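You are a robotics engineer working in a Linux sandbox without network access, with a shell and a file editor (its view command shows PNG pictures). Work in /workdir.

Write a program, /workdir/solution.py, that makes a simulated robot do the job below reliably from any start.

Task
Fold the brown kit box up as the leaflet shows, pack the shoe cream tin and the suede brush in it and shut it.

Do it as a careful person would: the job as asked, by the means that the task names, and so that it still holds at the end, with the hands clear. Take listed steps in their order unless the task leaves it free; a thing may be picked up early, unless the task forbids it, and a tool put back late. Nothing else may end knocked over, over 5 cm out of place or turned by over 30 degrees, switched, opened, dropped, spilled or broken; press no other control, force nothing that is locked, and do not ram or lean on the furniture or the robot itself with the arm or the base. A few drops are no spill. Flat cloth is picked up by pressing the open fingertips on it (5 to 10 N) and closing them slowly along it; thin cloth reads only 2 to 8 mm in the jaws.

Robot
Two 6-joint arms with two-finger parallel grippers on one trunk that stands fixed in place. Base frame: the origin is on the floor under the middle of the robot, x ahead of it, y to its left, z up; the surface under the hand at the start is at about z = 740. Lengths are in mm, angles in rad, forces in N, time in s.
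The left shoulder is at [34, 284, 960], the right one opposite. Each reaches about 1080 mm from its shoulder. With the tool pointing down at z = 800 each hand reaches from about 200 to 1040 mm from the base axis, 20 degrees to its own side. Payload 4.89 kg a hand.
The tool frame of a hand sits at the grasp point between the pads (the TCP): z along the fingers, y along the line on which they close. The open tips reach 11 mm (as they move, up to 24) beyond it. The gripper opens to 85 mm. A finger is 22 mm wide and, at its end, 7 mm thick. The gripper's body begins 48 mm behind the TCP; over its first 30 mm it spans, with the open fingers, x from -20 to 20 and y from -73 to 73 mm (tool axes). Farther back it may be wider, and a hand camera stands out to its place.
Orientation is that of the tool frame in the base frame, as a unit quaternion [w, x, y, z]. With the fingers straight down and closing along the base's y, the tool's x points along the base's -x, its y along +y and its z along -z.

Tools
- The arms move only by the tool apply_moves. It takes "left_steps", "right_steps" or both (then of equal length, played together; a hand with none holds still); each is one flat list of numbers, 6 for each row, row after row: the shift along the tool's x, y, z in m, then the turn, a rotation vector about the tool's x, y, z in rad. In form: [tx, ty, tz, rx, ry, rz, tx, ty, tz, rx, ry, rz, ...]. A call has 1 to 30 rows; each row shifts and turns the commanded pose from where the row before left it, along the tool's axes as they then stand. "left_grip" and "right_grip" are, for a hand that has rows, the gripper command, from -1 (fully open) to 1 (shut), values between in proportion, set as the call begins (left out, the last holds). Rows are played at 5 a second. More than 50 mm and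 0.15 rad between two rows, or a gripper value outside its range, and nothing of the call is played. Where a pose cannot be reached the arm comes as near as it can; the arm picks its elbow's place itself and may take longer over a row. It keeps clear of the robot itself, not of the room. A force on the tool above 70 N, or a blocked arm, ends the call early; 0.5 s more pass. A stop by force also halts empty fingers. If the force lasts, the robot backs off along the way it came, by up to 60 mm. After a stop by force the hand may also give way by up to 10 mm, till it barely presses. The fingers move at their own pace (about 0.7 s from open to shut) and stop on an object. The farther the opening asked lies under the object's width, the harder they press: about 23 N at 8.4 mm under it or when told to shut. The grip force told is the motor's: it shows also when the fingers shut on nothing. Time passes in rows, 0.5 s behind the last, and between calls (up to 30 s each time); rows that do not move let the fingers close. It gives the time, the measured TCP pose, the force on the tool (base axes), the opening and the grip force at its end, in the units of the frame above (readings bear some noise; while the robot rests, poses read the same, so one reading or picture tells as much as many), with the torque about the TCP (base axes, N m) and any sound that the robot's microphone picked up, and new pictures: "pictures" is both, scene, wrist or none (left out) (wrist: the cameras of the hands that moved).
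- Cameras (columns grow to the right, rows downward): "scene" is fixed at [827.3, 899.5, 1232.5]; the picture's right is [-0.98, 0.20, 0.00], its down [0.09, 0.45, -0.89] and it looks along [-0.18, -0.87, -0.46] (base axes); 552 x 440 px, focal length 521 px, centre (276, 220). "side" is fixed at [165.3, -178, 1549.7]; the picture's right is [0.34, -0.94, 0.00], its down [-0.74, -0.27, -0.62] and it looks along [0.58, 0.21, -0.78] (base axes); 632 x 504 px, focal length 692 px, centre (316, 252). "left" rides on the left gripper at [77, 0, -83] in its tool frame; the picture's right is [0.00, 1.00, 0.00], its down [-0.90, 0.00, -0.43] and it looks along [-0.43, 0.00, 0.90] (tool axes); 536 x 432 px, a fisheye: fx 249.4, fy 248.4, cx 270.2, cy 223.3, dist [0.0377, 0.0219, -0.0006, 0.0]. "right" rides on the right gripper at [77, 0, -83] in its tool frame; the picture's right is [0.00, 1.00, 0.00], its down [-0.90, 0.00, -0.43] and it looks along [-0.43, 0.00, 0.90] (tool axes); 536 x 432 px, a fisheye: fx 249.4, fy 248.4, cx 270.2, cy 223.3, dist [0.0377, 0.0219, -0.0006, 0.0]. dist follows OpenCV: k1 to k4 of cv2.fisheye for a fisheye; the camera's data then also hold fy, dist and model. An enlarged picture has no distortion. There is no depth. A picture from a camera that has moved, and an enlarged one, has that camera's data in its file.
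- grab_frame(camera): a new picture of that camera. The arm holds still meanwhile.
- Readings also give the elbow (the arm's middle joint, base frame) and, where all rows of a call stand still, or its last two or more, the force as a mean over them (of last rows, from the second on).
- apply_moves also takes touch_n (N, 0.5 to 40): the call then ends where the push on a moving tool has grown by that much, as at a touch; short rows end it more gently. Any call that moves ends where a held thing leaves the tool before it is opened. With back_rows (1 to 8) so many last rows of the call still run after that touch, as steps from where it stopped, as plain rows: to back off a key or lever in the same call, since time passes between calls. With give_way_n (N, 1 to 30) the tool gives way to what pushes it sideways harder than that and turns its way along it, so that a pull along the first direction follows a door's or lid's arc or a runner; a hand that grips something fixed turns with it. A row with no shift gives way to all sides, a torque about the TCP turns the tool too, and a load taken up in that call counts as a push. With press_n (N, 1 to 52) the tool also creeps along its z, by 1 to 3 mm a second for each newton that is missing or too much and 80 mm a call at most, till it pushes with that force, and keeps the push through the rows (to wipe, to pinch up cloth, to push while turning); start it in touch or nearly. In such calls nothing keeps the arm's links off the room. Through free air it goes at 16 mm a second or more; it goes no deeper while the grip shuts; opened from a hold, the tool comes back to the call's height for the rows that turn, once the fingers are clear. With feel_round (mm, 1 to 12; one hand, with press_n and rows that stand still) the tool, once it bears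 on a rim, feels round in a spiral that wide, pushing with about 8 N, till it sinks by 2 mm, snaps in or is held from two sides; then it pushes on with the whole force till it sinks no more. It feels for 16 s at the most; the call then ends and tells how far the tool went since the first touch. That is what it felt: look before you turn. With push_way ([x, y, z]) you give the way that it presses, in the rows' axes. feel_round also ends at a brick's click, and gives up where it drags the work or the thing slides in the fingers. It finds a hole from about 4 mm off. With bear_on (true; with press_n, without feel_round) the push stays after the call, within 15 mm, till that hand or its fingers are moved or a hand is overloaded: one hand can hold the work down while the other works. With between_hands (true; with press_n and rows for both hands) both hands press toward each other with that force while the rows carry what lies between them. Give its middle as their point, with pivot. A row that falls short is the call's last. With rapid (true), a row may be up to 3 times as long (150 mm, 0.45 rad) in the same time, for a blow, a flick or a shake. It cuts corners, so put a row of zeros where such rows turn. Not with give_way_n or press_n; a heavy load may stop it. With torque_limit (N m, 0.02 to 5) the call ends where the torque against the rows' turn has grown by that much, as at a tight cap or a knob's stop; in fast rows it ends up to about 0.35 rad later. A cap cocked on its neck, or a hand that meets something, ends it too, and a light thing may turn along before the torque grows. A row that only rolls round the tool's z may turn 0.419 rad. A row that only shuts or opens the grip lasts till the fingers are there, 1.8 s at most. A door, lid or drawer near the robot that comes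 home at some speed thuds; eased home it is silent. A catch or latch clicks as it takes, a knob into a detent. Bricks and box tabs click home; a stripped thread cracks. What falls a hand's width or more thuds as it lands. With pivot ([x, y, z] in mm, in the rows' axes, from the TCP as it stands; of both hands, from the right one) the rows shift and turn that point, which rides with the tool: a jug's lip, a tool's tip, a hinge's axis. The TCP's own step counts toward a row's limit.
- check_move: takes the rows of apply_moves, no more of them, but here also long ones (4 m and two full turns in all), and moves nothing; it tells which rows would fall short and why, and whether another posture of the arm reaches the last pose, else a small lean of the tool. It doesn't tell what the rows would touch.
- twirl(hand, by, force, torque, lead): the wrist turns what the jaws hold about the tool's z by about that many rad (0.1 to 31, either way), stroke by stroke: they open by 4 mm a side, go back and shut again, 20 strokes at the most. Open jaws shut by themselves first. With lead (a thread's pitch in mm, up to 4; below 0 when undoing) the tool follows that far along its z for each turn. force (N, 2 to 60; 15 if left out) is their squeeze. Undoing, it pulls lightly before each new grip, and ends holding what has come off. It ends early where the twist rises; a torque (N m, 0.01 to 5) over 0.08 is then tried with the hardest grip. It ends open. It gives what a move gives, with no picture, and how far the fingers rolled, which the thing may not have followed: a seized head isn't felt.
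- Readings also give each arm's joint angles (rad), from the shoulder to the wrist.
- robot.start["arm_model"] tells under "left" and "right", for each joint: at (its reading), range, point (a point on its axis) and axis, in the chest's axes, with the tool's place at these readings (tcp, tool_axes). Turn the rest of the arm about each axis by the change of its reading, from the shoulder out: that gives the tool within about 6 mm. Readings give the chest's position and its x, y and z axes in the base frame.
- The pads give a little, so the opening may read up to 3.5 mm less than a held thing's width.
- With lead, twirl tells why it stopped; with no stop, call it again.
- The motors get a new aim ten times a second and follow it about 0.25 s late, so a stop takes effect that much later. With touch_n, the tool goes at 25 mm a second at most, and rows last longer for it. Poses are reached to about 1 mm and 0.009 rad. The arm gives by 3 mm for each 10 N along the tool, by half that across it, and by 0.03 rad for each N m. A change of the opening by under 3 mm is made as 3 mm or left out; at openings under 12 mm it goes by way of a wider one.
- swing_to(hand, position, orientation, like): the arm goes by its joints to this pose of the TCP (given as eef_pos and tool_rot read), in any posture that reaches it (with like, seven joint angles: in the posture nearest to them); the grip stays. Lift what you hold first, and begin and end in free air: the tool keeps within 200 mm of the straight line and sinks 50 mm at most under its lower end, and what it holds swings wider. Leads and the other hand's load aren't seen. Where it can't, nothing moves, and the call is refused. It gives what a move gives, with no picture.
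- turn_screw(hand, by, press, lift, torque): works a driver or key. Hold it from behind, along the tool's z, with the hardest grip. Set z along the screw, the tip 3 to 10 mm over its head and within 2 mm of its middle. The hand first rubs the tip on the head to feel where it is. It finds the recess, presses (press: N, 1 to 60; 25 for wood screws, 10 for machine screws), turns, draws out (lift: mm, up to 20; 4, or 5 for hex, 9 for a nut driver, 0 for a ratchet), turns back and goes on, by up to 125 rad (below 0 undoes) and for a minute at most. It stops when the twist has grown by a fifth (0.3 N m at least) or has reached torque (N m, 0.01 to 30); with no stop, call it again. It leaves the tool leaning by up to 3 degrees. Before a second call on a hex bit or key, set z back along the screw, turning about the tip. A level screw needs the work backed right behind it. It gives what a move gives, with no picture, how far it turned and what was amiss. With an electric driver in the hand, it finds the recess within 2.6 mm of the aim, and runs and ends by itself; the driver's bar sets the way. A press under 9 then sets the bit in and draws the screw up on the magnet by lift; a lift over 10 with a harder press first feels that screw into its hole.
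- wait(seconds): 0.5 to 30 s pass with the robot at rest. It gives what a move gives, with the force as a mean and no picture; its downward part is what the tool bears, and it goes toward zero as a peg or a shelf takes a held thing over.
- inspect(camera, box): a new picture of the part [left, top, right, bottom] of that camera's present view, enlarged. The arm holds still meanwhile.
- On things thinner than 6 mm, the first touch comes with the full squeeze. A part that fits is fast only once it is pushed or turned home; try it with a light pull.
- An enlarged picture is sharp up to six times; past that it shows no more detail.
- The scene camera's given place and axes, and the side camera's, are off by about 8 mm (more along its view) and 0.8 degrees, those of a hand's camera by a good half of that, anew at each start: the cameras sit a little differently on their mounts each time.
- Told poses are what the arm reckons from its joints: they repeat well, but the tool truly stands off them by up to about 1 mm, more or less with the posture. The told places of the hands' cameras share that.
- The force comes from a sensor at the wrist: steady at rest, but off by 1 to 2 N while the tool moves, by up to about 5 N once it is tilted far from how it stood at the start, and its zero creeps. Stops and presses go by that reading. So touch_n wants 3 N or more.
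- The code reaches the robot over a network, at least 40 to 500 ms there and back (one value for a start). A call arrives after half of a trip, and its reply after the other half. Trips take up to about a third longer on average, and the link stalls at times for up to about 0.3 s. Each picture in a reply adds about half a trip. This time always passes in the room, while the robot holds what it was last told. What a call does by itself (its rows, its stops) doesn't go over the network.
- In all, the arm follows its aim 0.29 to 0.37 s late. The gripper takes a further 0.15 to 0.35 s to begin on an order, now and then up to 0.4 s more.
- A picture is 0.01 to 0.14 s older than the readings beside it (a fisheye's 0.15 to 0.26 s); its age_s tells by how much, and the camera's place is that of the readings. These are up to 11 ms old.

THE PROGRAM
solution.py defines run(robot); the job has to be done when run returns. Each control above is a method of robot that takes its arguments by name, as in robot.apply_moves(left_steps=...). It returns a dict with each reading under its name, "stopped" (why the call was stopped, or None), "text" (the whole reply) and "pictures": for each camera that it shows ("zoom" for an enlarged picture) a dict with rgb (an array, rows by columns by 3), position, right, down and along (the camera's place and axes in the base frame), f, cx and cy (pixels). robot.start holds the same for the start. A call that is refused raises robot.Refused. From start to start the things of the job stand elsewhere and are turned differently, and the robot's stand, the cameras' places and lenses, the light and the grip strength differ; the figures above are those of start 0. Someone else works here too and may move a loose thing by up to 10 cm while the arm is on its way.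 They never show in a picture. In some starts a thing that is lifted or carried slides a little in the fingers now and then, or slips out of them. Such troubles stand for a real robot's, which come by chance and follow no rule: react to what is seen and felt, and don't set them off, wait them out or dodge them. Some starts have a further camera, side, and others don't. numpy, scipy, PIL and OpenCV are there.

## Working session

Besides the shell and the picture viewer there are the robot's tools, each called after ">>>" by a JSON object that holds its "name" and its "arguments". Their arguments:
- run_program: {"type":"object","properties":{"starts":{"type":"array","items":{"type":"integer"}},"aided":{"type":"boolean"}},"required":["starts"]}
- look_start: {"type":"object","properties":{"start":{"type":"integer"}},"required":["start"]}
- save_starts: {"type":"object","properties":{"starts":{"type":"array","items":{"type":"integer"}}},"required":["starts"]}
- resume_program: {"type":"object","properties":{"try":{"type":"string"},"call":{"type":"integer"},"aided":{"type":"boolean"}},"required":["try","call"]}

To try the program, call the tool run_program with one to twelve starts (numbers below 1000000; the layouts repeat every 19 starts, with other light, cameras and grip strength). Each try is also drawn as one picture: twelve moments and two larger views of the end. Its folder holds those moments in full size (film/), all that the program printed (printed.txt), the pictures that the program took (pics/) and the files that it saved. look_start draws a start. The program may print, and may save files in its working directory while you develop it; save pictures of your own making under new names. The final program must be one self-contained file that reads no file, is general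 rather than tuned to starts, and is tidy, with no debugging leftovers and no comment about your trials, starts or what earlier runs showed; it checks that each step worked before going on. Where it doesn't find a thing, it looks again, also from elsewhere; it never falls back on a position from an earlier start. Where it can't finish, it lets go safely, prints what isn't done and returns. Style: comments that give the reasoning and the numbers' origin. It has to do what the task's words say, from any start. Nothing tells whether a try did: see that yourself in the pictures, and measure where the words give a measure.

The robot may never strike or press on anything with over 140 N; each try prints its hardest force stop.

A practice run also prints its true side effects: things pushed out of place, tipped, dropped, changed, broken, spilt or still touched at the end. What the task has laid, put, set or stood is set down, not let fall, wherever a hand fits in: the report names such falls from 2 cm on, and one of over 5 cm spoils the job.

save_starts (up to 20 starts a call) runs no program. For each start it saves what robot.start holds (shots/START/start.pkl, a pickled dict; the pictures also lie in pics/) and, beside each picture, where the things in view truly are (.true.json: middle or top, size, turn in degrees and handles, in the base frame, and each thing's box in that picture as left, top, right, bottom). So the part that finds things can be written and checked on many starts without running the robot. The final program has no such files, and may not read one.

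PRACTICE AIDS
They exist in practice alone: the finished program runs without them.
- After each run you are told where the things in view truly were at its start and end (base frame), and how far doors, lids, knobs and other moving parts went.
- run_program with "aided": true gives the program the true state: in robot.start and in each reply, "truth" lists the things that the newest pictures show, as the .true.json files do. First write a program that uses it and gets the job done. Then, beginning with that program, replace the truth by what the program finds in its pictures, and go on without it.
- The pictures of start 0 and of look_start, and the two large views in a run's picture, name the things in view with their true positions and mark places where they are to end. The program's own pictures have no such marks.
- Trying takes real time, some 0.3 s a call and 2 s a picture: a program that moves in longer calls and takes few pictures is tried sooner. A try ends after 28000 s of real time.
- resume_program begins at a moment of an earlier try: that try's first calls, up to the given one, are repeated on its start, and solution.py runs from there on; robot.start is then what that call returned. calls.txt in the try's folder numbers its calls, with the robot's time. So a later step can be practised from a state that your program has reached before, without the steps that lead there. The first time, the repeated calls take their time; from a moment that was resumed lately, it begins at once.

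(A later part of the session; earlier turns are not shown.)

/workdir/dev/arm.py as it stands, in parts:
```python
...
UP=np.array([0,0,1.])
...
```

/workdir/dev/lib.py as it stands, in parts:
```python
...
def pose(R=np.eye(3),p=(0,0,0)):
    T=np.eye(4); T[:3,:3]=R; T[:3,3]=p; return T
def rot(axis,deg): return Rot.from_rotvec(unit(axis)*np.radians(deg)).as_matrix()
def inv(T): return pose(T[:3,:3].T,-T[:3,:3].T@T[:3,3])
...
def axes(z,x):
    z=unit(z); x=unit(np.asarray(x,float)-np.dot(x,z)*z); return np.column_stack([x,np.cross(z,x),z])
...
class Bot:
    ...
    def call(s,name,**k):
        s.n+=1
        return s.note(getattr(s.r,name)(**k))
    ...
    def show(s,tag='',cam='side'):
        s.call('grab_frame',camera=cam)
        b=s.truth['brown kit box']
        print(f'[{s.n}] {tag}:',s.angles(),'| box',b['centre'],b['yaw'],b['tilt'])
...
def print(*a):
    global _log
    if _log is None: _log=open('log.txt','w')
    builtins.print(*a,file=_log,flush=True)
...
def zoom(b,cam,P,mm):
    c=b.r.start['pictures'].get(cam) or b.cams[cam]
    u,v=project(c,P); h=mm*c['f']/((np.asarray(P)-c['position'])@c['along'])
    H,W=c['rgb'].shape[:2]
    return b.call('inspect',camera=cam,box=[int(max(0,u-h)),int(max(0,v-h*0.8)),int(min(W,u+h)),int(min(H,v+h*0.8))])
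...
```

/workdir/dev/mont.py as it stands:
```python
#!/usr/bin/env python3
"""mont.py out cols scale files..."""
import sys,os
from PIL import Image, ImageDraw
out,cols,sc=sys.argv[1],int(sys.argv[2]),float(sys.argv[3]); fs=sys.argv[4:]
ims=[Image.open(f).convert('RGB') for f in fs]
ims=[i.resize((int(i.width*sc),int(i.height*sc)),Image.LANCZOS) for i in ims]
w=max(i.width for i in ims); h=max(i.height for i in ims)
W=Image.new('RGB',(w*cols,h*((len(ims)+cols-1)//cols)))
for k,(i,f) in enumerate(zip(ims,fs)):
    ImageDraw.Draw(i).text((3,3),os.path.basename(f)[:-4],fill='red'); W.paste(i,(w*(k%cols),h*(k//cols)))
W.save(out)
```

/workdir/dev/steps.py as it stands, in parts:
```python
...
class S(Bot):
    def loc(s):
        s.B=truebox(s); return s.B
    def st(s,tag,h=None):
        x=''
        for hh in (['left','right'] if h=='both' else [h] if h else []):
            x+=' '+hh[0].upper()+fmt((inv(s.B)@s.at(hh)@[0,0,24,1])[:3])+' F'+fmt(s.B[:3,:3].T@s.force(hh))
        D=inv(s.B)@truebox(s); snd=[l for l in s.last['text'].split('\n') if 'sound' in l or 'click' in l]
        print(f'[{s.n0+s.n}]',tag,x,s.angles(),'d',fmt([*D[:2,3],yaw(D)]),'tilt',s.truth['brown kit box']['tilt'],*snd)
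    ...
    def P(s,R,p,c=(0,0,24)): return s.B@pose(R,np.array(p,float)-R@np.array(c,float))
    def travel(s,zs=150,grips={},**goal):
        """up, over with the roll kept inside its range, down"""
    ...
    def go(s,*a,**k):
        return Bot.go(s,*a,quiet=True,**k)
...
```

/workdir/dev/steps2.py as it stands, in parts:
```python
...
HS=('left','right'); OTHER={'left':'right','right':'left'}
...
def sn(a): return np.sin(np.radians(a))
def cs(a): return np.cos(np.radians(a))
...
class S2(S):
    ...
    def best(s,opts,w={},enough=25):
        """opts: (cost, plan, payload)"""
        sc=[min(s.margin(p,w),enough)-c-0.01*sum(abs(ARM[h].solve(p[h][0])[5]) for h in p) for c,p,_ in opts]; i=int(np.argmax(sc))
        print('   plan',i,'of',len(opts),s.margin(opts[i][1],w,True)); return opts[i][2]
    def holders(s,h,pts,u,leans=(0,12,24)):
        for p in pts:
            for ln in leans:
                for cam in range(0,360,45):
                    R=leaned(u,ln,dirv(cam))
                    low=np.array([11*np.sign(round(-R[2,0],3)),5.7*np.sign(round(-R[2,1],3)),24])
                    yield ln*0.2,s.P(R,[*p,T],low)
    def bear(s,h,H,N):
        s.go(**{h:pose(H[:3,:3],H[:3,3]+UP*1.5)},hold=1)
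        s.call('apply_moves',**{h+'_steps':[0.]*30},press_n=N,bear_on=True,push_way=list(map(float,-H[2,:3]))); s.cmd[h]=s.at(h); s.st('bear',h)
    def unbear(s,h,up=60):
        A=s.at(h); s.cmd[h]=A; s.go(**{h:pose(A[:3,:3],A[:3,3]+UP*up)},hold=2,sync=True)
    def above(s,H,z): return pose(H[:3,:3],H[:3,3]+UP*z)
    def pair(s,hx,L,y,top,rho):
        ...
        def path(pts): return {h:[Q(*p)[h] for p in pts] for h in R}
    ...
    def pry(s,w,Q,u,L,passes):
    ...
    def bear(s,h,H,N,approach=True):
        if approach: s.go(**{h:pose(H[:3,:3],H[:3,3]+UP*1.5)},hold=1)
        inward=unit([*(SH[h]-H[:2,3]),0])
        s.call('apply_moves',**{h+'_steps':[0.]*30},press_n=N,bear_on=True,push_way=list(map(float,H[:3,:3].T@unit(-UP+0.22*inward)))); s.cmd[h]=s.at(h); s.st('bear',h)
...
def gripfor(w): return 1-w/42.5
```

>>> {"name": "resume_program", "arguments": {"try": "022_start6", "call": 72, "aided": true}}

```text
start 6: the program ran to its end; ended at 206 s after 7 calls; force stops 0; side effects: kit box is still touched; kit box left side is still touched; picture: runs/023_start6/film.png
truly, at the start (base frame, mm): brown kit box middle [620.0, 88.0, 741.0], turned -55.0 degrees; shoe cream tin middle [395.0, -33.0, 750.0], turned -147.0 degrees; brown kit box inside top [622.0, 89.0, 743.0], turned -55.0 degrees; suede brush middle [420.0, -164.0, 752.0], turned -61.0 degrees; brown kit box left lid wing middle [730.0, 302.0, 741.0], turned to 0.0 degrees (shut 90.0, open 0.0); brown kit box left back ear middle [638.0, 250.0, 741.0], turned to 0.0 degrees (shut 90.0, open 0.0); brown kit box lid middle [792.0, 209.0, 741.0], turned to 0.0 degrees (shut 90.0, open 0.0); brown kit box lid flap middle [872.0, 265.0, 741.0], turned to 0.0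 degrees (shut 90.0, open 0.0); brown kit box back wall middle [708.0, 150.0, 741.0], turned to -0.0 degrees (shut 90.0, open 0.0); brown kit box left side middle [550.0, 188.0, 741.0], turned to 0.0 degrees (shut 90.0, open 0.0); brown kit box right front ear middle [603.0, -73.0, 741.0], turned to -0.0 degrees (shut 90.0, open 0.0); brown kit box right lid wing middle [859.0, 119.0, 741.0], turned to 0.0 degrees (shut 90.0, open 0.0); leaflet middle [843.0, -138.0, 873.0], turned -138.0 degrees; brown kit box right back ear middle [778.0, 50.0, 741.0], turned to 0.0 degrees (shut 90.0, open 0.0); brown kit box inner wall middle [486.0, -6.0, 741.0], turned to -0.0 degrees (shut 90.0, open 0.0); brown kit box wall top middle [509.0, 10.0, 741.0], turned to -0.0 degrees (shut 90.0, open 0.0)
truly, at the end (base frame, mm): brown kit box middle [627.0, 94.0, 741.0], turned -55.0 degrees; shoe cream tin middle [395.0, -33.0, 750.0], turned -147.0 degrees; brown kit box inside top [629.0, 95.0, 743.0], turned -55.0 degrees; suede brush middle [420.0, -164.0, 752.0], turned -61.0 degrees; brown kit box left side middle [573.0, 174.0, 767.0], turned to 90.8 degrees (shut 90.0, open 0.0); brown kit box left back ear middle [652.0, 194.0, 766.0], turned to 92.6 degrees (shut 90.0, open 0.0); brown kit box wall top middle [563.0, 50.0, 794.0], turned to 73.3 degrees (shut 90.0, open 0.0); brown kit box inner wall middle [566.0, 52.0, 769.0], turned to 105.6 degrees (shut 90.0, open 0.0); brown kit box right front ear middle [601.0, -6.0, 768.0], turned to 89.6 degrees (shut 90.0, open 0.0); brown kit box front wall middle [560.0, 48.0, 767.0], turned to 89.7 degrees (shut 90.0, open 0.0); brown kit box left front ear middle [525.0, 105.0, 767.0], turned to 89.6 degrees (shut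 90.0, open 0.0); brown kit box right side middle [682.0, 14.0, 767.0], turned to 88.5 degrees (shut 90.0, open 0.0); brown kit box back wall middle [716.0, 155.0, 742.0], turned to 0.3 degrees (shut 90.0, open 0.0); brown kit box right back ear middle [733.0, 83.0, 768.0], turned to 85.5 degrees (shut 90.0, open 0.0); brown kit box left lid wing middle [739.0, 307.0, 742.0], turned to 0.2 degrees (shut 90.0, open 0.0); brown kit box lid middle [800.0, 213.0, 742.0], turned to -0.3 degrees (shut 90.0, open 0.0)
truly, parts that move: brown kit box left lid wing turns from 90 (shut) to 0 (open) degrees: 0 at the start, 0 to 0.2 on the way, 0.2 at the end; brown kit box left back ear turns from 90 (shut) to 0 (open) degrees: 0 at the start, 0 to 92.6 on the way, 92.6 at the end; brown kit box lid turns from 90 (shut) to 0 (open) degrees: 0 at the start, -0.3 to 0 on the way, -0.3 at the end; brown kit box lid flap turns from 90 (shut) to 0 (open) degrees: 0 at the start, 0 to 0 on the way, 0 at the end; brown kit box back wall turns from 90 (shut) to 0 (open) degrees: -0 at the start, -0 to 0.3 on the way, 0.3 at the end; brown kit box left side turns from 90 (shut) to 0 (open) degrees: 0 at the start, 0 to 90.9 on the way, 90.8 at the end; brown kit box right front ear turns from 90 (shut) to 0 (open) degrees: -0 at the start, -0 to 89.6 on the way, 89.6 at the end; brown kit box right lid wing turns from 90 (shut) to 0 (open) degrees: 0 at the start, 0 to 0 on the way, 0 at the end
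```

```bash
cd /workdir; cat runs/023_start6/log.txt | cut -c1-220
```

```text
time_s: 191.4
left_eef_pos: [597.5, 190.4, 767.2]
left_tool_rot: [-0.007, 0.955, 0.296, 0.003]
left_ft_force: [1.5, -0.6, 34.8]
left_mean force: [1.32, -0.12, 36.15]
left_still pressing with: 35
left_wrist_torque: [0.04, -0.14, 0.07]
left_gripper_width: 2.9
left_grip_force: 30.8
left_joint angles: [0.178, 0.571, 0.0, 1.908, 2.475, 1.587, -2.361]
left_elbow: [285.1, 372.1, 1317.9]
right_eef_pos: [581.9, 20.4, 782.2]
right_tool_rot: [-0.003, 0.886, -0.464, 0.0]
right_ft_force: [6.4, 4.6, 19.8]
right_mean force: [7.47, 6.1, 19.74]
right_wrist_torque: [-0.2, 0.12, -0.18]
right_gripper_width: 9.7
right_grip_force: 35.3
right_joint angles: [0.503, 0.707, 0.0, 1.59, 2.302, 1.567, -1.674]
right_elbow: [298.1, -280.8, 1283.0]
right joints allow a turn about the tool's z of: [4.712, -1.396]
chest position: [-0.7, -0.2, 959.9]
chest axes: [[1.0, 0.0, 0.0009], [0.0, 1.0, 0.0001], [-0.0009, -0.0001, 1.0]]
[74] w=9.7 g=35.3  R(35.2,-79.4,18.2) F(-1.5,1.7,8.9) FW=90 IW=108 LFE=90 LS=91 RFE=90 RS=88 WT=72 d (0.0,0.0,-0.0) tilt 0
[75] w=14.0 g=0.0  R(35.1,-79.2,17.9) F(-0.0,-0.2,-0.5) FW=90 IW=106 LFE=90 LS=91 RFE=90 RS=88 WT=73 d (0.0,0.0,-0.0) tilt 0
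[76] w=20.2 g=0.2  R(34.9,-79.7,18.4) F(-0.0,-0.4,0.1) FW=90 IW=106 LFE=90 LS=91 RFE=90 RS=88 WT=73 d (0.0,0.0,-0.0) tilt 0
[77] w=29.9 g=0.1  R(35.4,-79.4,17.8) F(0.0,0.0,-0.3) FW=90 IW=106 LFE=90 LS=91 RFE=90 RS=88 WT=73 d (0.0,0.0,-0.0) tilt 0
[78] up  R(35.1,-80.1,72.9) F(-0.5,-0.4,0.1) FW=90 IW=106 LFE=90 LS=91 RFE=90 RS=88 WT=73 d (0.2,-0.1,-0.1) tilt 0
```

```bash
cd /workdir; cat > solution.py <<'E'
import sys; sys.path.insert(0,'/workdir/dev')
from steps2 import *
def run(robot):
    s=S2(robot); s.n0=78; s.hide=('LBE','RBE')
    r=s.call('grab_frame',camera='side'); s.cams=r['pictures']; s.loc()
    R=s.B[:3,:3].T@s.at('right')[:3,:3]; R=axes(-UP,X*np.sign(R[0,0]))
    s.go(right=s.P(R,(20,-74,62)),right_grip=1,hold=4,sync=True)
    for z in (55,53,51,48,45,42):
        s.go(right=s.P(R,(20,-74,z)),hold=3); s.st(f'z={z}','right')
    zoom(s,'side',(s.B@[0,-70,20,1])[:3],75)
    s.go(right=s.P(R,(20,-74,100)),hold=3); s.st(f'up','right')
    hh='left'
    s.cmd[hh]=s.at(hh); s.go(**{hh:s.above(s.cmd[hh],3)},hold=3,**{hh+'_grip':gripfor(35)}); s.unbear(hh,120); s.show()
    zoom(s,'side',(s.B@[0,-70,20,1])[:3],110)
E
```

```text
(no output)
```

>>> {"name": "resume_program", "arguments": {"try": "023_start6", "call": 78, "aided": true}}

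```text
start 6: the program ran to its end; ended at 228 s after 14 calls; force stops 0; side effects: none; picture: runs/024_start6/film.png
truly, at the start (base frame, mm): brown kit box middle [620.0, 88.0, 741.0], turned -55.0 degrees; shoe cream tin middle [395.0, -33.0, 750.0], turned -147.0 degrees; brown kit box inside top [622.0, 89.0, 743.0], turned -55.0 degrees; suede brush middle [420.0, -164.0, 752.0], turned -61.0 degrees; brown kit box left lid wing middle [730.0, 302.0, 741.0], turned to 0.0 degrees (shut 90.0, open 0.0); brown kit box left back ear middle [638.0, 250.0, 741.0], turned to 0.0 degrees (shut 90.0, open 0.0); brown kit box lid middle [792.0, 209.0, 741.0], turned to 0.0 degrees (shut 90.0, open 0.0); brown kit box lid flap middle [872.0, 265.0, 741.0], turned to 0.0 degrees (shut 90.0, open 0.0); brown kit box back wall middle [708.0, 150.0, 741.0], turned to -0.0 degrees (shut 90.0, open 0.0); brown kit box left side middle [550.0, 188.0, 741.0], turned to 0.0 degrees (shut 90.0, open 0.0); brown kit box right front ear middle [603.0, -73.0, 741.0], turned to -0.0 degrees (shut 90.0, open 0.0); brown kit box right lid wing middle [859.0, 119.0, 741.0], turned to 0.0 degrees (shut 90.0, open 0.0); leaflet middle [843.0, -138.0, 873.0], turned -138.0 degrees; brown kit box right back ear middle [778.0, 50.0, 741.0], turned to 0.0 degrees (shut 90.0, open 0.0); brown kit box inner wall middle [486.0, -6.0, 741.0], turned to -0.0 degrees (shut 90.0, open 0.0); brown kit box wall top middle [509.0, 10.0, 741.0], turned to -0.0 degrees (shut 90.0, open 0.0)
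truly, at the end (base frame, mm): brown kit box middle [628.0, 92.0, 741.0], turned -55.0 degrees; shoe cream tin middle [395.0, -33.0, 750.0], turned -147.0 degrees; brown kit box inside top [630.0, 93.0, 743.0], turned -55.0 degrees; suede brush middle [420.0, -164.0, 752.0], turned -61.0 degrees; brown kit box wall top middle [564.0, 47.0, 793.0], turned to 85.4 degrees (shut 90.0, open 0.0); brown kit box inner wall middle [567.0, 49.0, 768.0], turned to 93.8 degrees (shut 90.0, open 0.0); brown kit box front wall middle [561.0, 45.0, 767.0], turned to 89.5 degrees (shut 90.0, open 0.0); brown kit box right front ear middle [603.0, -8.0, 768.0], turned to 89.6 degrees (shut 90.0, open 0.0); brown kit box left side middle [573.0, 171.0, 767.0], turned to 90.8 degrees (shut 90.0, open 0.0); brown kit box left back ear middle [653.0, 191.0, 767.0], turned to 92.6 degrees (shut 90.0, open 0.0); brown kit box left front ear middle [526.0, 102.0, 767.0], turned to 89.6 degrees (shut 90.0, open 0.0); brown kit box right side middle [684.0, 12.0, 767.0], turned to 89.0 degrees (shut 90.0, open 0.0); brown kit box back wall middle [716.0, 153.0, 741.0], turned to 0.0 degrees (shut 90.0, open 0.0); brown kit box right back ear middle [734.0, 82.0, 767.0], turned to 85.5 degrees (shut 90.0, open 0.0); brown kit box left lid wing middle [739.0, 305.0, 742.0], turned to 0.2 degrees (shut 90.0, open 0.0); brown kit box lid middle [800.0, 211.0, 741.0], turned to -0.0 degrees (shut 90.0, open 0.0)
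truly, parts that move: brown kit box left lid wing turns from 90 (shut) to 0 (open) degrees: 0 at the start, 0 to 0.2 on the way, 0.2 at the end; brown kit box left back ear turns from 90 (shut) to 0 (open) degrees: 0 at the start, 0 to 92.6 on the way, 92.6 at the end; brown kit box lid turns from 90 (shut) to 0 (open) degrees: 0 at the start, -0.3 to 0 on the way, -0 at the end; brown kit box lid flap turns from 90 (shut) to 0 (open) degrees: 0 at the start, 0 to 0 on the way, 0 at the end; brown kit box back wall turns from 90 (shut) to 0 (open) degrees: -0 at the start, -0 to 0.4 on the way, 0 at the end; brown kit box left side turns from 90 (shut) to 0 (open) degrees: 0 at the start, 0 to 90.8 on the way, 90.8 at the end; brown kit box right front ear turns from 90 (shut) to 0 (open) degrees: -0 at the start, -0 to 90.8 on the way, 89.6 at the end; brown kit box right lid wing turns from 90 (shut) to 0 (open) degrees: 0 at the start, 0 to 0 on the way, 0 at the end
```

```bash
cd /workdir; cat runs/024_start6/log.txt | cut -c1-220;  python3 dev/mont.py tmp/a.png 2 0.8 $(ls runs/024_start6/pics/*zoom.png | tail -2)
```

```text
[81] z=55  R(19.4,-74.8,55.0) F(0.3,-0.2,0.4) FW=90 IW=105 LFE=90 LS=91 RFE=90 RS=88 WT=74 d (0.0,0.0,-0.0) tilt 0
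[82] z=53  R(19.3,-74.1,54.4) F(0.4,0.9,3.2) FW=90 IW=104 LFE=90 LS=91 RFE=90 RS=88 WT=75 d (0.0,0.0,-0.0) tilt 0
   [5] right off 2.8mm 0.006rad   heard: click, click
[83] z=51  R(19.1,-74.0,53.6) F(0.4,-0.0,5.8) FW=90 IW=98 LFE=90 LS=91 RFE=90 RS=89 WT=80 d (0.0,0.0,-0.0) tilt 0 heard: click, click
[84] z=48  R(19.0,-73.9,53.2) F(1.0,-1.2,11.2) FW=90 IW=98 LFE=90 LS=91 RFE=90 RS=89 WT=80 d (-0.1,-0.2,0.1) tilt 0
[85] z=45  R(19.5,-72.9,52.6) F(-1.3,-0.5,15.0) FW=90 IW=98 LFE=90 LS=91 RFE=91 RS=89 WT=81 d (-0.1,-0.2,0.1) tilt 0
[86] z=42  R(19.4,-72.7,51.7) F(-1.6,-2.2,20.4) FW=90 IW=95 LFE=90 LS=91 RFE=91 RS=89 WT=85 d (-0.1,-0.2,0.1) tilt 0
[88] up  R(18.9,-74.2,99.8) F(-0.2,-0.2,0.4) FW=90 IW=94 LFE=90 LS=91 RFE=90 RS=89 WT=85 d (-0.1,-0.2,0.1) tilt 0
[13] : FW=90 IW=94 LFE=90 LS=91 RFE=90 RS=89 WT=85 | box [628.0, 92.0, 741.0] -55.0 0
```

View /workdir/tmp/a.png

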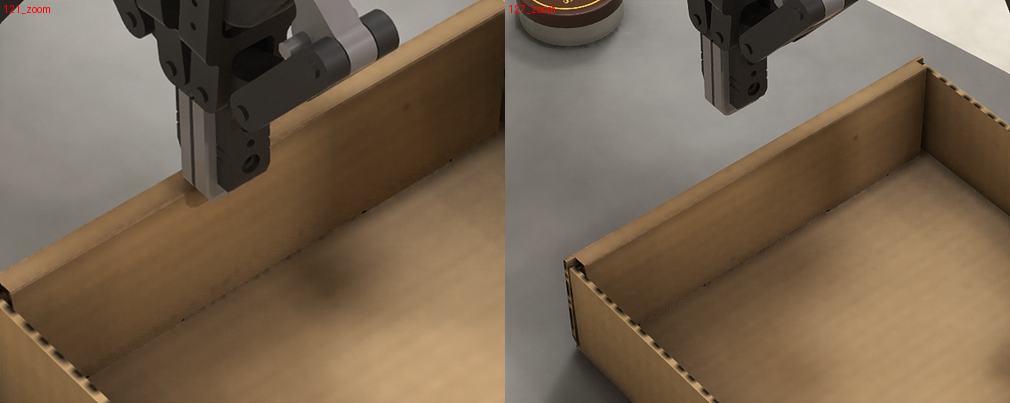

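```bash
cd /workdir
cat > dev/steps3.py <<'E'
from steps2 import *
class S3(S2):
    def flap(s,top=165,rho=30):
        s.loc(); opts=[]; L=43.2; Y0=285.8
        def Q(R,r,z): return s.P(R,(0,Y0+r+11,z))
        def ar(a): return rho*cs(a)+1.35*sn(a), 1.35+rho*sn(a)-1.35*cs(a)
        for w in HS:
            hh=OTHER[w]
            for cam in (Y,-Y):
                R=axes(-UP,cam); W=[Q(R,L+8,0),Q(R,*ar(top))]
                for c,H in s.holders(hh,[(0,185)],-Y,(12,24,34)): opts.append((c,{w:W,hh:[H]},(w,hh,R,H)))
        w,hh,R,H=s.best(opts)
        s.travel(grips={w:1,hh:1},**{w:Q(R,L+8,30),hh:s.above(H,20)}); s.bear(hh,H,35); s.loc()
        s.pry(w,lambda r,z:Q(R,r,z),Y,L,((14,(2,10,18,25,30),2),))
        s.go(**{w:[Q(R,*p) for p in [(L+6,.5),(L-3,.5),(L*cs(20)-4,L*sn(20)-8),(L*cs(30)-4,L*sn(30)-9),(L*cs(40)-3,L*sn(40)-12)]]},mm=4,hold=1); s.st('pass2',w)
        s.go(**{w:[Q(R,*p) for p in [(L*cs(55),L*sn(55)-15),(L*cs(70),rho-6)]+[ar(a) for a in np.linspace(90,top,7)]]},mm=6,hold=4); s.st('over',w)
        s.go(**{w:[Q(R,*p) for p in [ar(a) for a in np.linspace(top,60,6)]+[(L*cs(55)+4,ar(60)[1]),(L*cs(55)+4,90)]]},mm=14,hold=2); s.st('rest',w)
        s.unbear(hh,120)
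E
cat > solution.py <<'E'
import sys; sys.path.insert(0,'/workdir/dev')
from steps3 import *
def run(robot):
    s=S3(robot); s.n0=92; s.hide=('LFE','RFE','FW','WT','IW')
    s.truth.setdefault('leaflet',dict(centre=[843,-138,873],yaw=-138))
    s.show()
    s.pair(92,43,217,162,30)
    s.show()
    s.flap()
    s.show()
E
tail -2 runs/024_start6/calls.txt
```

```text
91 227.0 s grab_frame
92 227.7 s inspect
```

>>> {"name": "resume_program", "arguments": {"try": "024_start6", "call": 92, "aided": true}}

```text
start 6: the program ran to its end; ended at 307 s after 29 calls; force stops 0; side effects: none; picture: runs/025_start6/film.png
truly, at the start (base frame, mm): brown kit box middle [620.0, 88.0, 741.0], turned -55.0 degrees; shoe cream tin middle [395.0, -33.0, 750.0], turned -147.0 degrees; brown kit box inside top [622.0, 89.0, 743.0], turned -55.0 degrees; suede brush middle [420.0, -164.0, 752.0], turned -61.0 degrees; brown kit box left lid wing middle [730.0, 302.0, 741.0], turned to 0.0 degrees (shut 90.0, open 0.0); brown kit box left back ear middle [638.0, 250.0, 741.0], turned to 0.0 degrees (shut 90.0, open 0.0); brown kit box lid middle [792.0, 209.0, 741.0], turned to 0.0 degrees (shut 90.0, open 0.0); brown kit box lid flap middle [872.0, 265.0, 741.0], turned to 0.0 degrees (shut 90.0, open 0.0); brown kit box back wall middle [708.0, 150.0, 741.0], turned to -0.0 degrees (shut 90.0, open 0.0); brown kit box left side middle [550.0, 188.0, 741.0], turned to 0.0 degrees (shut 90.0, open 0.0); brown kit box right front ear middle [603.0, -73.0, 741.0], turned to -0.0 degrees (shut 90.0, open 0.0); brown kit box right lid wing middle [859.0, 119.0, 741.0], turned to 0.0 degrees (shut 90.0, open 0.0); leaflet middle [843.0, -138.0, 873.0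], turned -138.0 degrees; brown kit box right back ear middle [778.0, 50.0, 741.0], turned to 0.0 degrees (shut 90.0, open 0.0); brown kit box inner wall middle [486.0, -6.0, 741.0], turned to -0.0 degrees (shut 90.0, open 0.0); brown kit box wall top middle [509.0, 10.0, 741.0], turned to -0.0 degrees (shut 90.0, open 0.0)
truly, at the end (base frame, mm): brown kit box middle [626.0, 90.0, 742.0], turned -55.0 degrees; shoe cream tin middle [395.0, -33.0, 750.0], turned -147.0 degrees; brown kit box inside top [628.0, 91.0, 743.0], turned -55.0 degrees; suede brush middle [420.0, -164.0, 752.0], turned -61.0 degrees; brown kit box lid flap middle [861.0, 254.0, 763.0], turned to 87.6 degrees (shut 90.0, open 0.0); brown kit box lid middle [798.0, 209.0, 741.0], turned to 0.0 degrees (shut 90.0, open 0.0); brown kit box back wall middle [714.0, 151.0, 742.0], turned to -0.0 degrees (shut 90.0, open 0.0); brown kit box right back ear middle [732.0, 80.0, 768.0], turned to 85.4 degrees (shut 90.0, open 0.0); brown kit box left back ear middle [651.0, 189.0, 767.0], turned to 92.6 degrees (shut 90.0, open 0.0); brown kit box left lid wing middle [737.0, 303.0, 742.0], turned to 0.3 degrees (shut 90.0, open 0.0); brown kit box right lid wing middle [865.0, 120.0, 742.0], turned to 0.3 degrees (shut 90.0, open 0.0); brown kit box left side middle [571.0, 168.0, 767.0], turned to 90.7 degrees (shut 90.0, open 0.0); brown kit box right side middle [682.0, 10.0, 767.0], turned to 89.0 degrees (shut 90.0, open 0.0); brown kit box wall top middle [562.0, 45.0, 793.0], turned to 85.3 degrees (shut 90.0, open 0.0); brown kit box inner wall middle [565.0, 47.0, 768.0], turned to 93.8 degrees (shut 90.0, open 0.0); brown kit box front wall middle [559.0, 43.0, 767.0], turned to 89.5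 degrees (shut 90.0, open 0.0)
truly, parts that move: brown kit box left lid wing turns from 90 (shut) to 0 (open) degrees: 0 at the start, 0 to 0.3 on the way, 0.3 at the end; brown kit box left back ear turns from 90 (shut) to 0 (open) degrees: 0 at the start, 0 to 92.6 on the way, 92.6 at the end; brown kit box lid turns from 90 (shut) to 0 (open) degrees: 0 at the start, -0.3 to 0.1 on the way, 0 at the end; brown kit box lid flap turns from 90 (shut) to 0 (open) degrees: 0 at the start, 0 to 161 on the way, 87.6 at the end; brown kit box back wall turns from 90 (shut) to 0 (open) degrees: -0 at the start, -0.1 to 0.4 on the way, -0 at the end; brown kit box left side turns from 90 (shut) to 0 (open) degrees: 0 at the start, 0 to 90.8 on the way, 90.7 at the end; brown kit box right front ear turns from 90 (shut) to 0 (open) degrees: -0 at the start, -0 to 90.8 on the way, 89.6 at the end; brown kit box right lid wing turns from 90 (shut) to 0 (open) degrees: 0 at the start, 0 to 0.3 on the way, 0.3 at the end
```

```bash
cd /workdir; cat runs/025_start6/log.txt | cut -c1-220;  python3 dev/mont.py tmp/a.png 2 0.8 $(ls runs/025_start6/pics/*side.png | tail -2)
```

```text
[1] : LBE=93 LS=91 RBE=86 RS=89 | box [628.0, 92.0, 741.0] -55.0 0
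   pair ('right reach', -63)
   [2] left off 124.1mm 0.262rad   right hand out of reach, approached as far as the arm can: row 12 (row 12: joint 3 at its end (1 is at the shoulder); short by 27.0 mm and 0.0 rad)
   [2] right off 143.8mm 0.013rad   right hand out of reach, approached as far as the arm can: row 12 (row 12: joint 3 at its end (1 is at the shoulder); short by 27.0 mm and 0.0 rad)
   [3] left off 112.1mm 0.199rad   right hand out of reach, approached as far as the arm can: row 1 (row 1: joint 3 at its end (1 is at the shoulder); short by 32.0 mm and 0.0 rad)
   [3] right off 156.7mm 0.014rad   right hand out of reach, approached as far as the arm can: row 1 (row 1: joint 3 at its end (1 is at the shoulder); short by 32.0 mm and 0.0 rad)
   [5] left off 91.6mm 0.158rad   right hand out of reach, approached as far as the arm can: row 6 (row 6: joint 3 at its end (1 is at the shoulder); short by 4.0 mm and 0.0 rad)
   [5] right off 132.7mm 0.018rad   right hand out of reach, approached as far as the arm can: row 6 (row 6: joint 3 at its end (1 is at the shoulder); short by 4.0 mm and 0.0 rad)
   [7] left off 40.5mm 0.158rad   right hand out of reach, approached as far as the arm can: row 8 (row 8: joint 3 at its end (1 is at the shoulder); short by 4.0 mm and 0.0 rad)
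   [7] right off 78.3mm 0.032rad   right hand out of reach, approached as far as the arm can: row 8 (row 8: joint 3 at its end (1 is at the shoulder); short by 4.0 mm and 0.0 rad)
[99] squeeze  L(-147.8,199.0,124.4) F(0.5,0.7,-0.1) R(127.6,151.8,152.8) F(-0.1,-0.1,0.0) LBE=93 LS=91 RBE=86 RS=89 d (-0.1,0.0,-0.0) tilt 0
   [8] left off 41.2mm 0.158rad   right hand out of reach, approached as far as the arm can: row 9 (row 9: joint 3 at its end (1 is at the shoulder); short by 4.0 mm and 0.0 rad)
   [8] right off 79.0mm 0.038rad   right hand out of reach, approached as far as the arm can: row 9 (row 9: joint 3 at its end (1 is at the shoulder); short by 4.0 mm and 0.0 rad)
[100] pass1  L(-137.4,197.4,147.1) F(0.2,-0.0,0.1) R(117.7,148.9,172.0) F(-0.2,-0.5,-0.3) LBE=93 LS=91 RBE=86 RS=89 d (-0.1,0.0,-0.0) tilt 0
[101] off  L(-157.2,200.5,124.7) F(0.8,0.6,0.1) R(137.9,149.3,149.8) F(-0.4,-0.2,0.1) LBE=93 LS=91 RBE=86 RS=89 d (-0.1,0.0,-0.0) tilt 0
[102] pass2  L(-138.5,197.8,140.0) F(0.0,0.2,-0.3) R(119.1,148.8,165.2) F(-0.2,-0.1,-0.6) LBE=93 LS=91 RBE=86 RS=89 d (-0.1,0.0,-0.0) tilt 0
[103] over  L(-80.7,188.9,136.2) F(-0.1,0.8,0.6) R(60.3,148.7,161.7) F(0.1,-0.1,-0.2) LBE=93 LS=91 RBE=86 RS=89 d (-0.1,0.0,-0.0) tilt 0
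   [12] left off 20.0mm 0.158rad   right hand out of reach, approached as far as the arm can: row 9 (row 9: joint 3 at its end (1 is at the shoulder); short by 13.0 mm and 0.0 rad)
   [12] right off 74.8mm 0.044rad   right hand out of reach, approached as far as the arm can: row 9 (row 9: joint 3 at its end (1 is at the shoulder); short by 13.0 mm and 0.0 rad)
[104] rest  L(-136.5,197.6,176.3) F(0.2,0.5,0.2) R(116.7,146.1,188.8) F(0.0,-0.1,-0.1) LBE=93 LS=91 RBE=86 RS=89 d (-0.1,0.0,-0.0) tilt 0
[13] : LBE=93 LS=91 RBE=86 RS=89 | box [628.0, 92.0, 741.0] -55.0 0
   plan 22 of 96 ('gap', 20)
[108] bear  R(-0.3,192.7,7.2) F(-1.5,6.6,30.9) LBE=93 LS=91 RBE=86 RS=89 d (0.1,-0.0,0.0) tilt 0
[114] seated -4.5  L(-0.5,338.8,0.5) F(2.0,12.8,0.0) LBE=93 LS=91 RBE=86 RS=89 d (0.7,-0.5,-0.1) tilt 0
[115] pass  L(-0.8,332.0,23.6) F(0.8,11.5,1.7) LBE=93 LS=91 FLAP=32 RBE=85 RS=89 d (0.6,-0.9,0.2) tilt 0
[116] off  L(-0.3,344.6,6.4) F(0.3,0.2,-0.1) LBE=93 LS=91 FLAP=10 RBE=85 RS=89 d (0.6,-0.9,0.2) tilt 0
[117] pass2  L(0.1,331.1,18.4) F(3.1,12.5,3.4) LBE=93 LS=91 FLAP=35 RBE=85 RS=89 d (0.6,-0.9,0.2) tilt 0
[118] over  L(-0.4,268.2,12.4) F(-1.0,1.4,4.1) LBE=93 LS=91 FLAP=161 RBE=85 RS=89 d (0.6,-1.2,0.1) tilt 0
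[119] rest  L(-0.1,324.5,90.3) F(0.4,0.8,-0.5) LBE=93 LS=91 FLAP=88 RBE=85 RS=89 d (0.6,-1.2,0.1) tilt 0
[29] : LBE=93 LS=91 FLAP=88 RBE=85 RS=89 | box [626.0, 90.0, 742.0] -55.0 0
```

View /workdir/tmp/a.png

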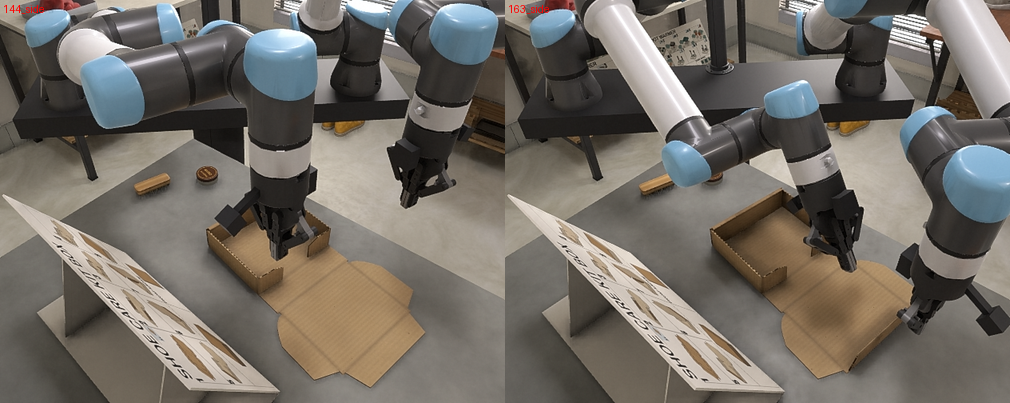

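```bash
cd /workdir; cat tmp/top.py | head -60; python3 tmp/top.py | head -30; ls -la tmp
```

```text
import sys; sys.path.insert(0,'/workdir/dev')
from lib import *
import cv2
ims=[]
for n in range(19):
    st=pickle.load(open(f'/workdir/shots/{n}/start.pkl','rb'))
    cam='side' if 'side' in st['pictures'] else 'scene'
    k=3.6
    y,x=np.meshgrid(np.arange(620,-620,-k),np.arange(1200,50,-k))
    P=np.stack([x,y,0*x+740],-1); im=0
    for cam in ('scene','side'):
        if cam not in st['pictures']: continue
        c={a:(np.array(v) if isinstance(v,list) else v) for a,v in st['pictures'][cam].items()}
        p=project(c,P).astype('f4'); i=cv2.remap(c['rgb'][...,::-1],p[...,0],p[...,1],cv2.INTER_LINEAR)
        im=np.where(i.sum(-1,keepdims=True)>0,i,im).astype('u1')
    im=np.ascontiguousarray(im)
    T={}
    import glob
    for f in glob.glob(f'/workdir/shots/{n}/pics/*.true.json'):
        T.update({t['name']:t for t in json.load(open(f))['things']})
    px=lambda q:(int((620-q[1])/k),int((1200-q[0])/k))
    t=T.get('leaflet',dict(yaw=0,centre=[0,0])); a=np.radians(t['yaw']); u=np.array([np.cos(a),np.sin(a)]); v=np.array([-u[1],u[0]])
    cv2.polylines(im,[np.array([px(np.array(t['centre'][:2])+u*210*i+v*96*j) for i,j in((1,1),(1,-1),(-1,-1),(-1,1))])],True,(255,0,0),2)
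    for m in [m for m in('shoe cream tin','suede brush') if m in T]: cv2.circle(im,px(T[m]['centre']),8,(0,0,255),1)
    for s in(1,-1): cv2.circle(im,px((60,420*s)),12,(0,255,0),2)
    cv2.putText(im,f"{n} {T['brown kit box']['yaw']:.0f} {'S' if 'side' in st['pictures'] else ''}",(4,18),0,0.6,(0,255,255),2)
    ims.append(im)
ims.append(0*ims[0])
cv2.imwrite('/workdir/tmp/a.png',np.vstack([np.hstack(ims[i:i+5]) for i in range(0,20,5)]))
total 12828
drwxr-xr-x 2 agent agent    4096 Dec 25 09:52 .
drwxr-xr-x 8 agent agent    4096 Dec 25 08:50 ..
-rw-r--r-- 1 agent agent 3082375 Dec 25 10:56 a.png
-rw-r--r-- 1 agent agent 1460451 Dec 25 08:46 b.png
-rw-r--r-- 1 agent agent    1269 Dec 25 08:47 geo.py
-rw-r--r-- 1 agent agent  855468 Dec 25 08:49 r003.png
-rw-r--r-- 1 agent agent 1049891 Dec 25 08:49 r007.png
-rw-r--r-- 1 agent agent    1005 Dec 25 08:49 rect.py
-rw-r--r-- 1 agent agent 3164089 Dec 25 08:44 scenes0.png
-rw-r--r-- 1 agent agent 3492922 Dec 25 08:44 scenes1.png
-rw-r--r-- 1 agent agent    1640 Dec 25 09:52 top.py
```

View /workdir/tmp/a.png

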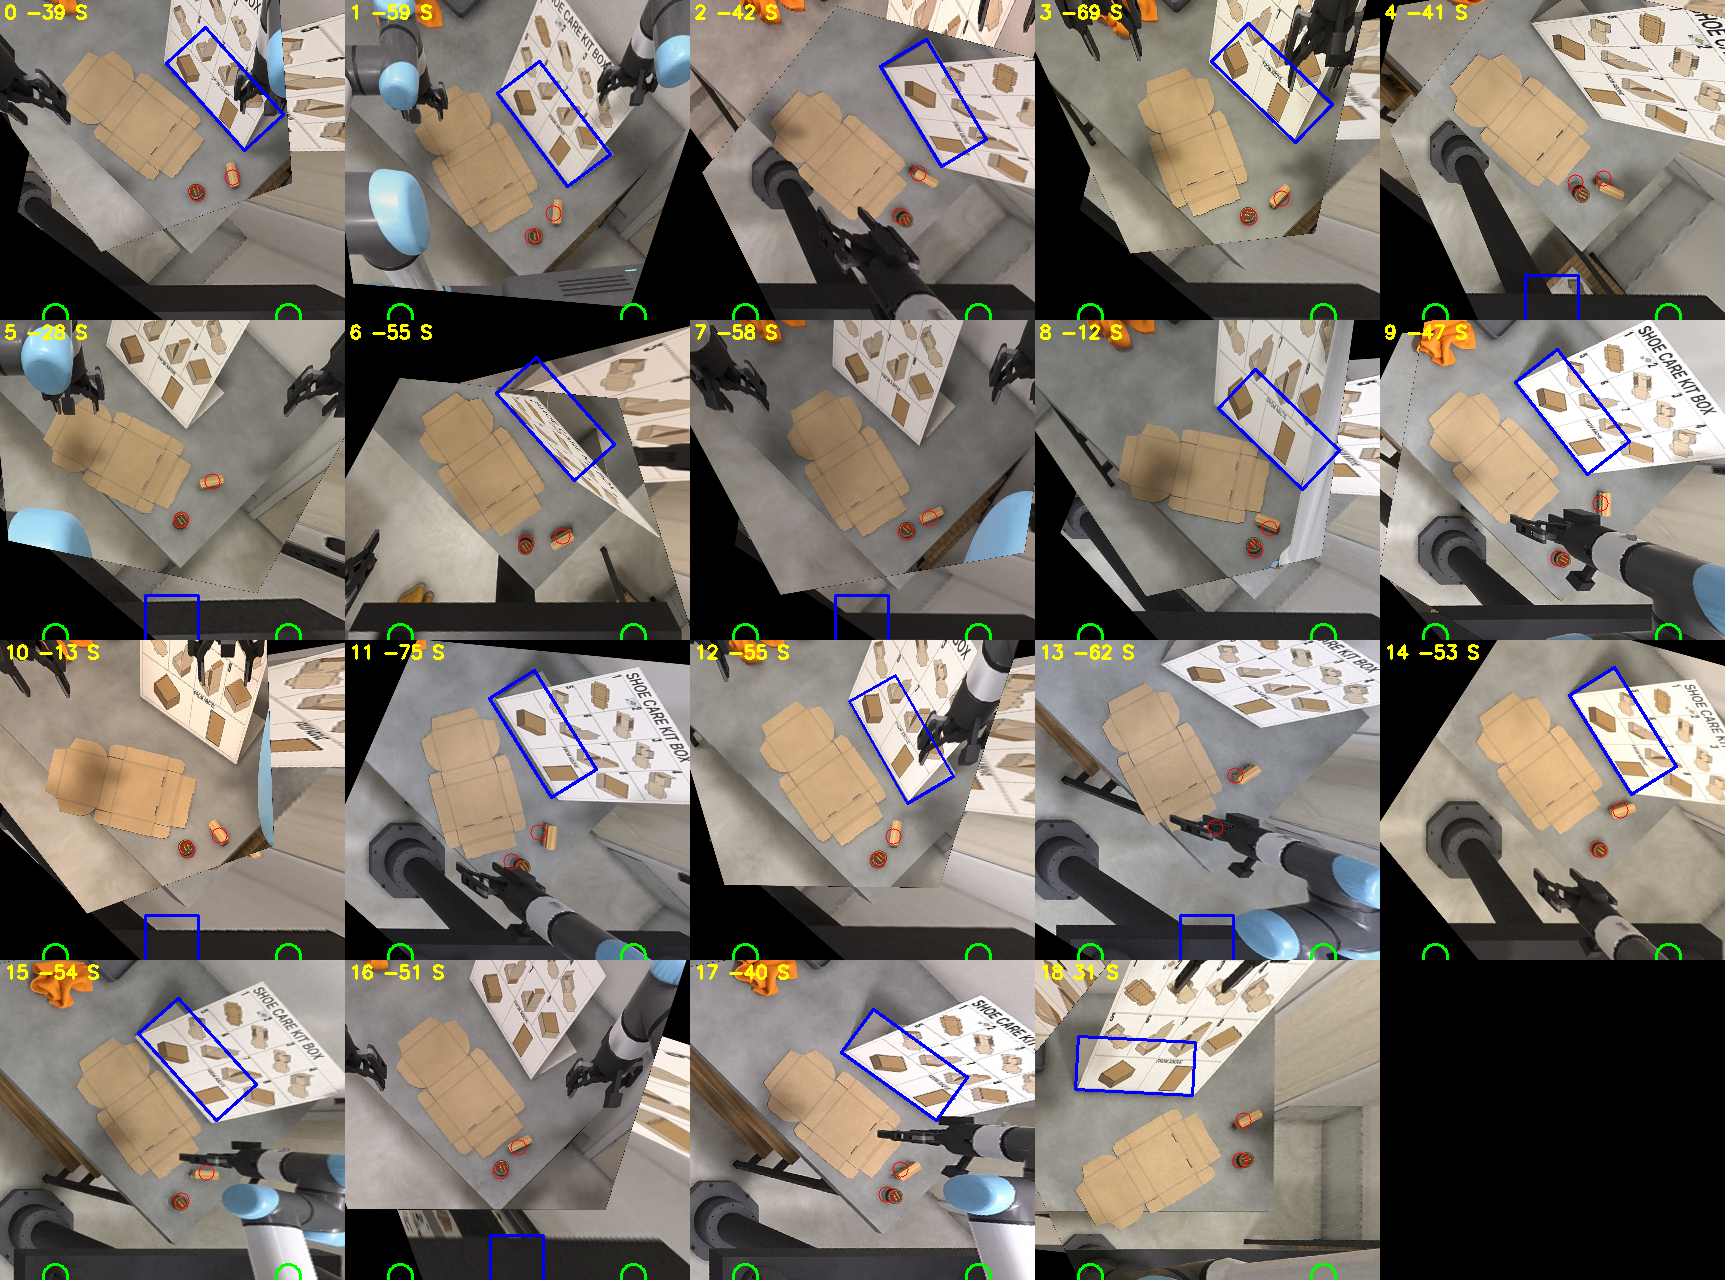

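```bash
cd /workdir; cat > dev/lay.py <<'E'
from lib import *
import glob
def layout(n):
    T={}
    for f in glob.glob(f'/workdir/shots/{n}/pics/*.true.json'): T.update({t['name']:t for t in json.load(open(f))['things']})
    return T
if __name__=='__main__':
  import builtins
  for n in range(19):
    T=layout(n); b=T['brown kit box']; B=pose(rot([0,0,1],b['yaw']),[*b['centre'][:2],740]); o=''
    for m in('shoe cream tin','suede brush','leaflet'):
        if m in T: p=(inv(B)@[*T[m]['centre'],1]); o+=f" {m[-5:]} ({p[0]:.0f},{p[1]:.0f}) {(T[m]['yaw']-b['yaw'])%180:.0f} abs({T[m]['centre'][0]:.0f},{T[m]['centre'][1]:.0f})"
    builtins.print(n,b['centre'][:2],b['yaw'],o,[k for k in T if 'kit box' not in k and k not in('shoe cream tin','suede brush','leaflet')])
E
cd dev; python3 lay.py
```

```text
0 [744.0, 85.0] -39.0  m tin (-77,-288) 56 abs(503,-90) brush (48,-351) 50 abs(561,-218) aflet (278,-129) 81 abs(879,-190) []
1 [572.0, 124.0] -59.0  m tin (38,-284) 68 abs(348,-55) brush (146,-251) 55 abs(432,-131) aflet (312,25) 96 abs(754,-131) []
2 [599.0, 46.0] -42.0  m tin (-11,-251) 69 abs(423,-133) brush (147,-200) 103 abs(574,-201) aflet (375,-71) 73 abs(830,-258) []
3 [630.0, 25.0] -69.0  m tin (88,-263) 150 abs(416,-151) brush (219,-241) 25 abs(484,-266) aflet (338,161) 115 abs(902,-233) []
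4 [746.0, 65.0] -41.0  m tin (-56,-246) 103 abs(542,-84) brush (22,-311) 108 abs(559,-184) []
5 [700.0, 132.0] -28.0  m tin (-116,-249) 64 abs(481,-33) brush (59,-281) 129 abs(620,-144) []
6 [620.0, 88.0] -55.0  m tin (-30,-254) 88 abs(395,-33) brush (92,-308) 174 abs(420,-164) aflet (313,53) 97 abs(843,-138) []
7 [624.0, 24.0] -58.0  m tin (51,-255) 104 abs(435,-154) brush (152,-257) 170 abs(486,-241) []
8 [627.0, -33.0] -12.0  m tin (-223,-193) 60 abs(369,-175) brush (-135,-224) 80 abs(448,-224) aflet (222,-182) 58 abs(806,-257) []
9 [656.0, 168.0] -47.0  m tin (-76,-360) 106 abs(341,-22) brush (170,-320) 46 abs(538,-175) aflet (322,-10) 85 abs(868,-74) []
10 [652.0, 113.0] -13.0  m tin (-166,-212) 36 abs(443,-56) brush (-86,-311) 48 abs(498,-171) []
11 [626.0, 165.0] -75.0  m tin (80,-253) 111 abs(402,22) brush (202,-177) 69 abs(507,-76) aflet (309,161) 107 abs(862,-92) []
12 [662.0, 108.0] -55.0  m tin (-13,-303) 104 abs(406,-55) brush (83,-265) 45 abs(493,-112) aflet (308,5) 85 abs(843,-141) []
13 [711.0, 156.0] -62.0  m tin (76,-252) 97 abs(524,-30) brush (227,-118) 7 abs(713,-100) []
14 [697.0, 6.0] -53.0  m tin (-14,-305) 107 abs(445,-166) brush (135,-238) 162 abs(588,-245) aflet (314,-17) 85 abs(872,-255) []
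15 [622.0, 68.0] -54.0  m tin (-87,-292) 92 abs(335,-33) brush (45,-263) 141 abs(436,-123) aflet (258,85) 96 abs(842,-91) []
16 [681.0, 167.0] -51.0  m tin (-68,-256) 72 abs(439,59) brush (35,-230) 167 abs(524,-5) []
17 [608.0, 62.0] -40.0  m tin (-97,-276) 70 abs(356,-87) brush (3,-257) 164 abs(445,-137) aflet (302,-27) 94 abs(822,-153) []
18 [480.0, 155.0] 31.0  m tin (-142,-235) 86 abs(479,-120) brush (-24,-318) 87 abs(623,-130) aflet (344,-86) 56 abs(819,258) []
```

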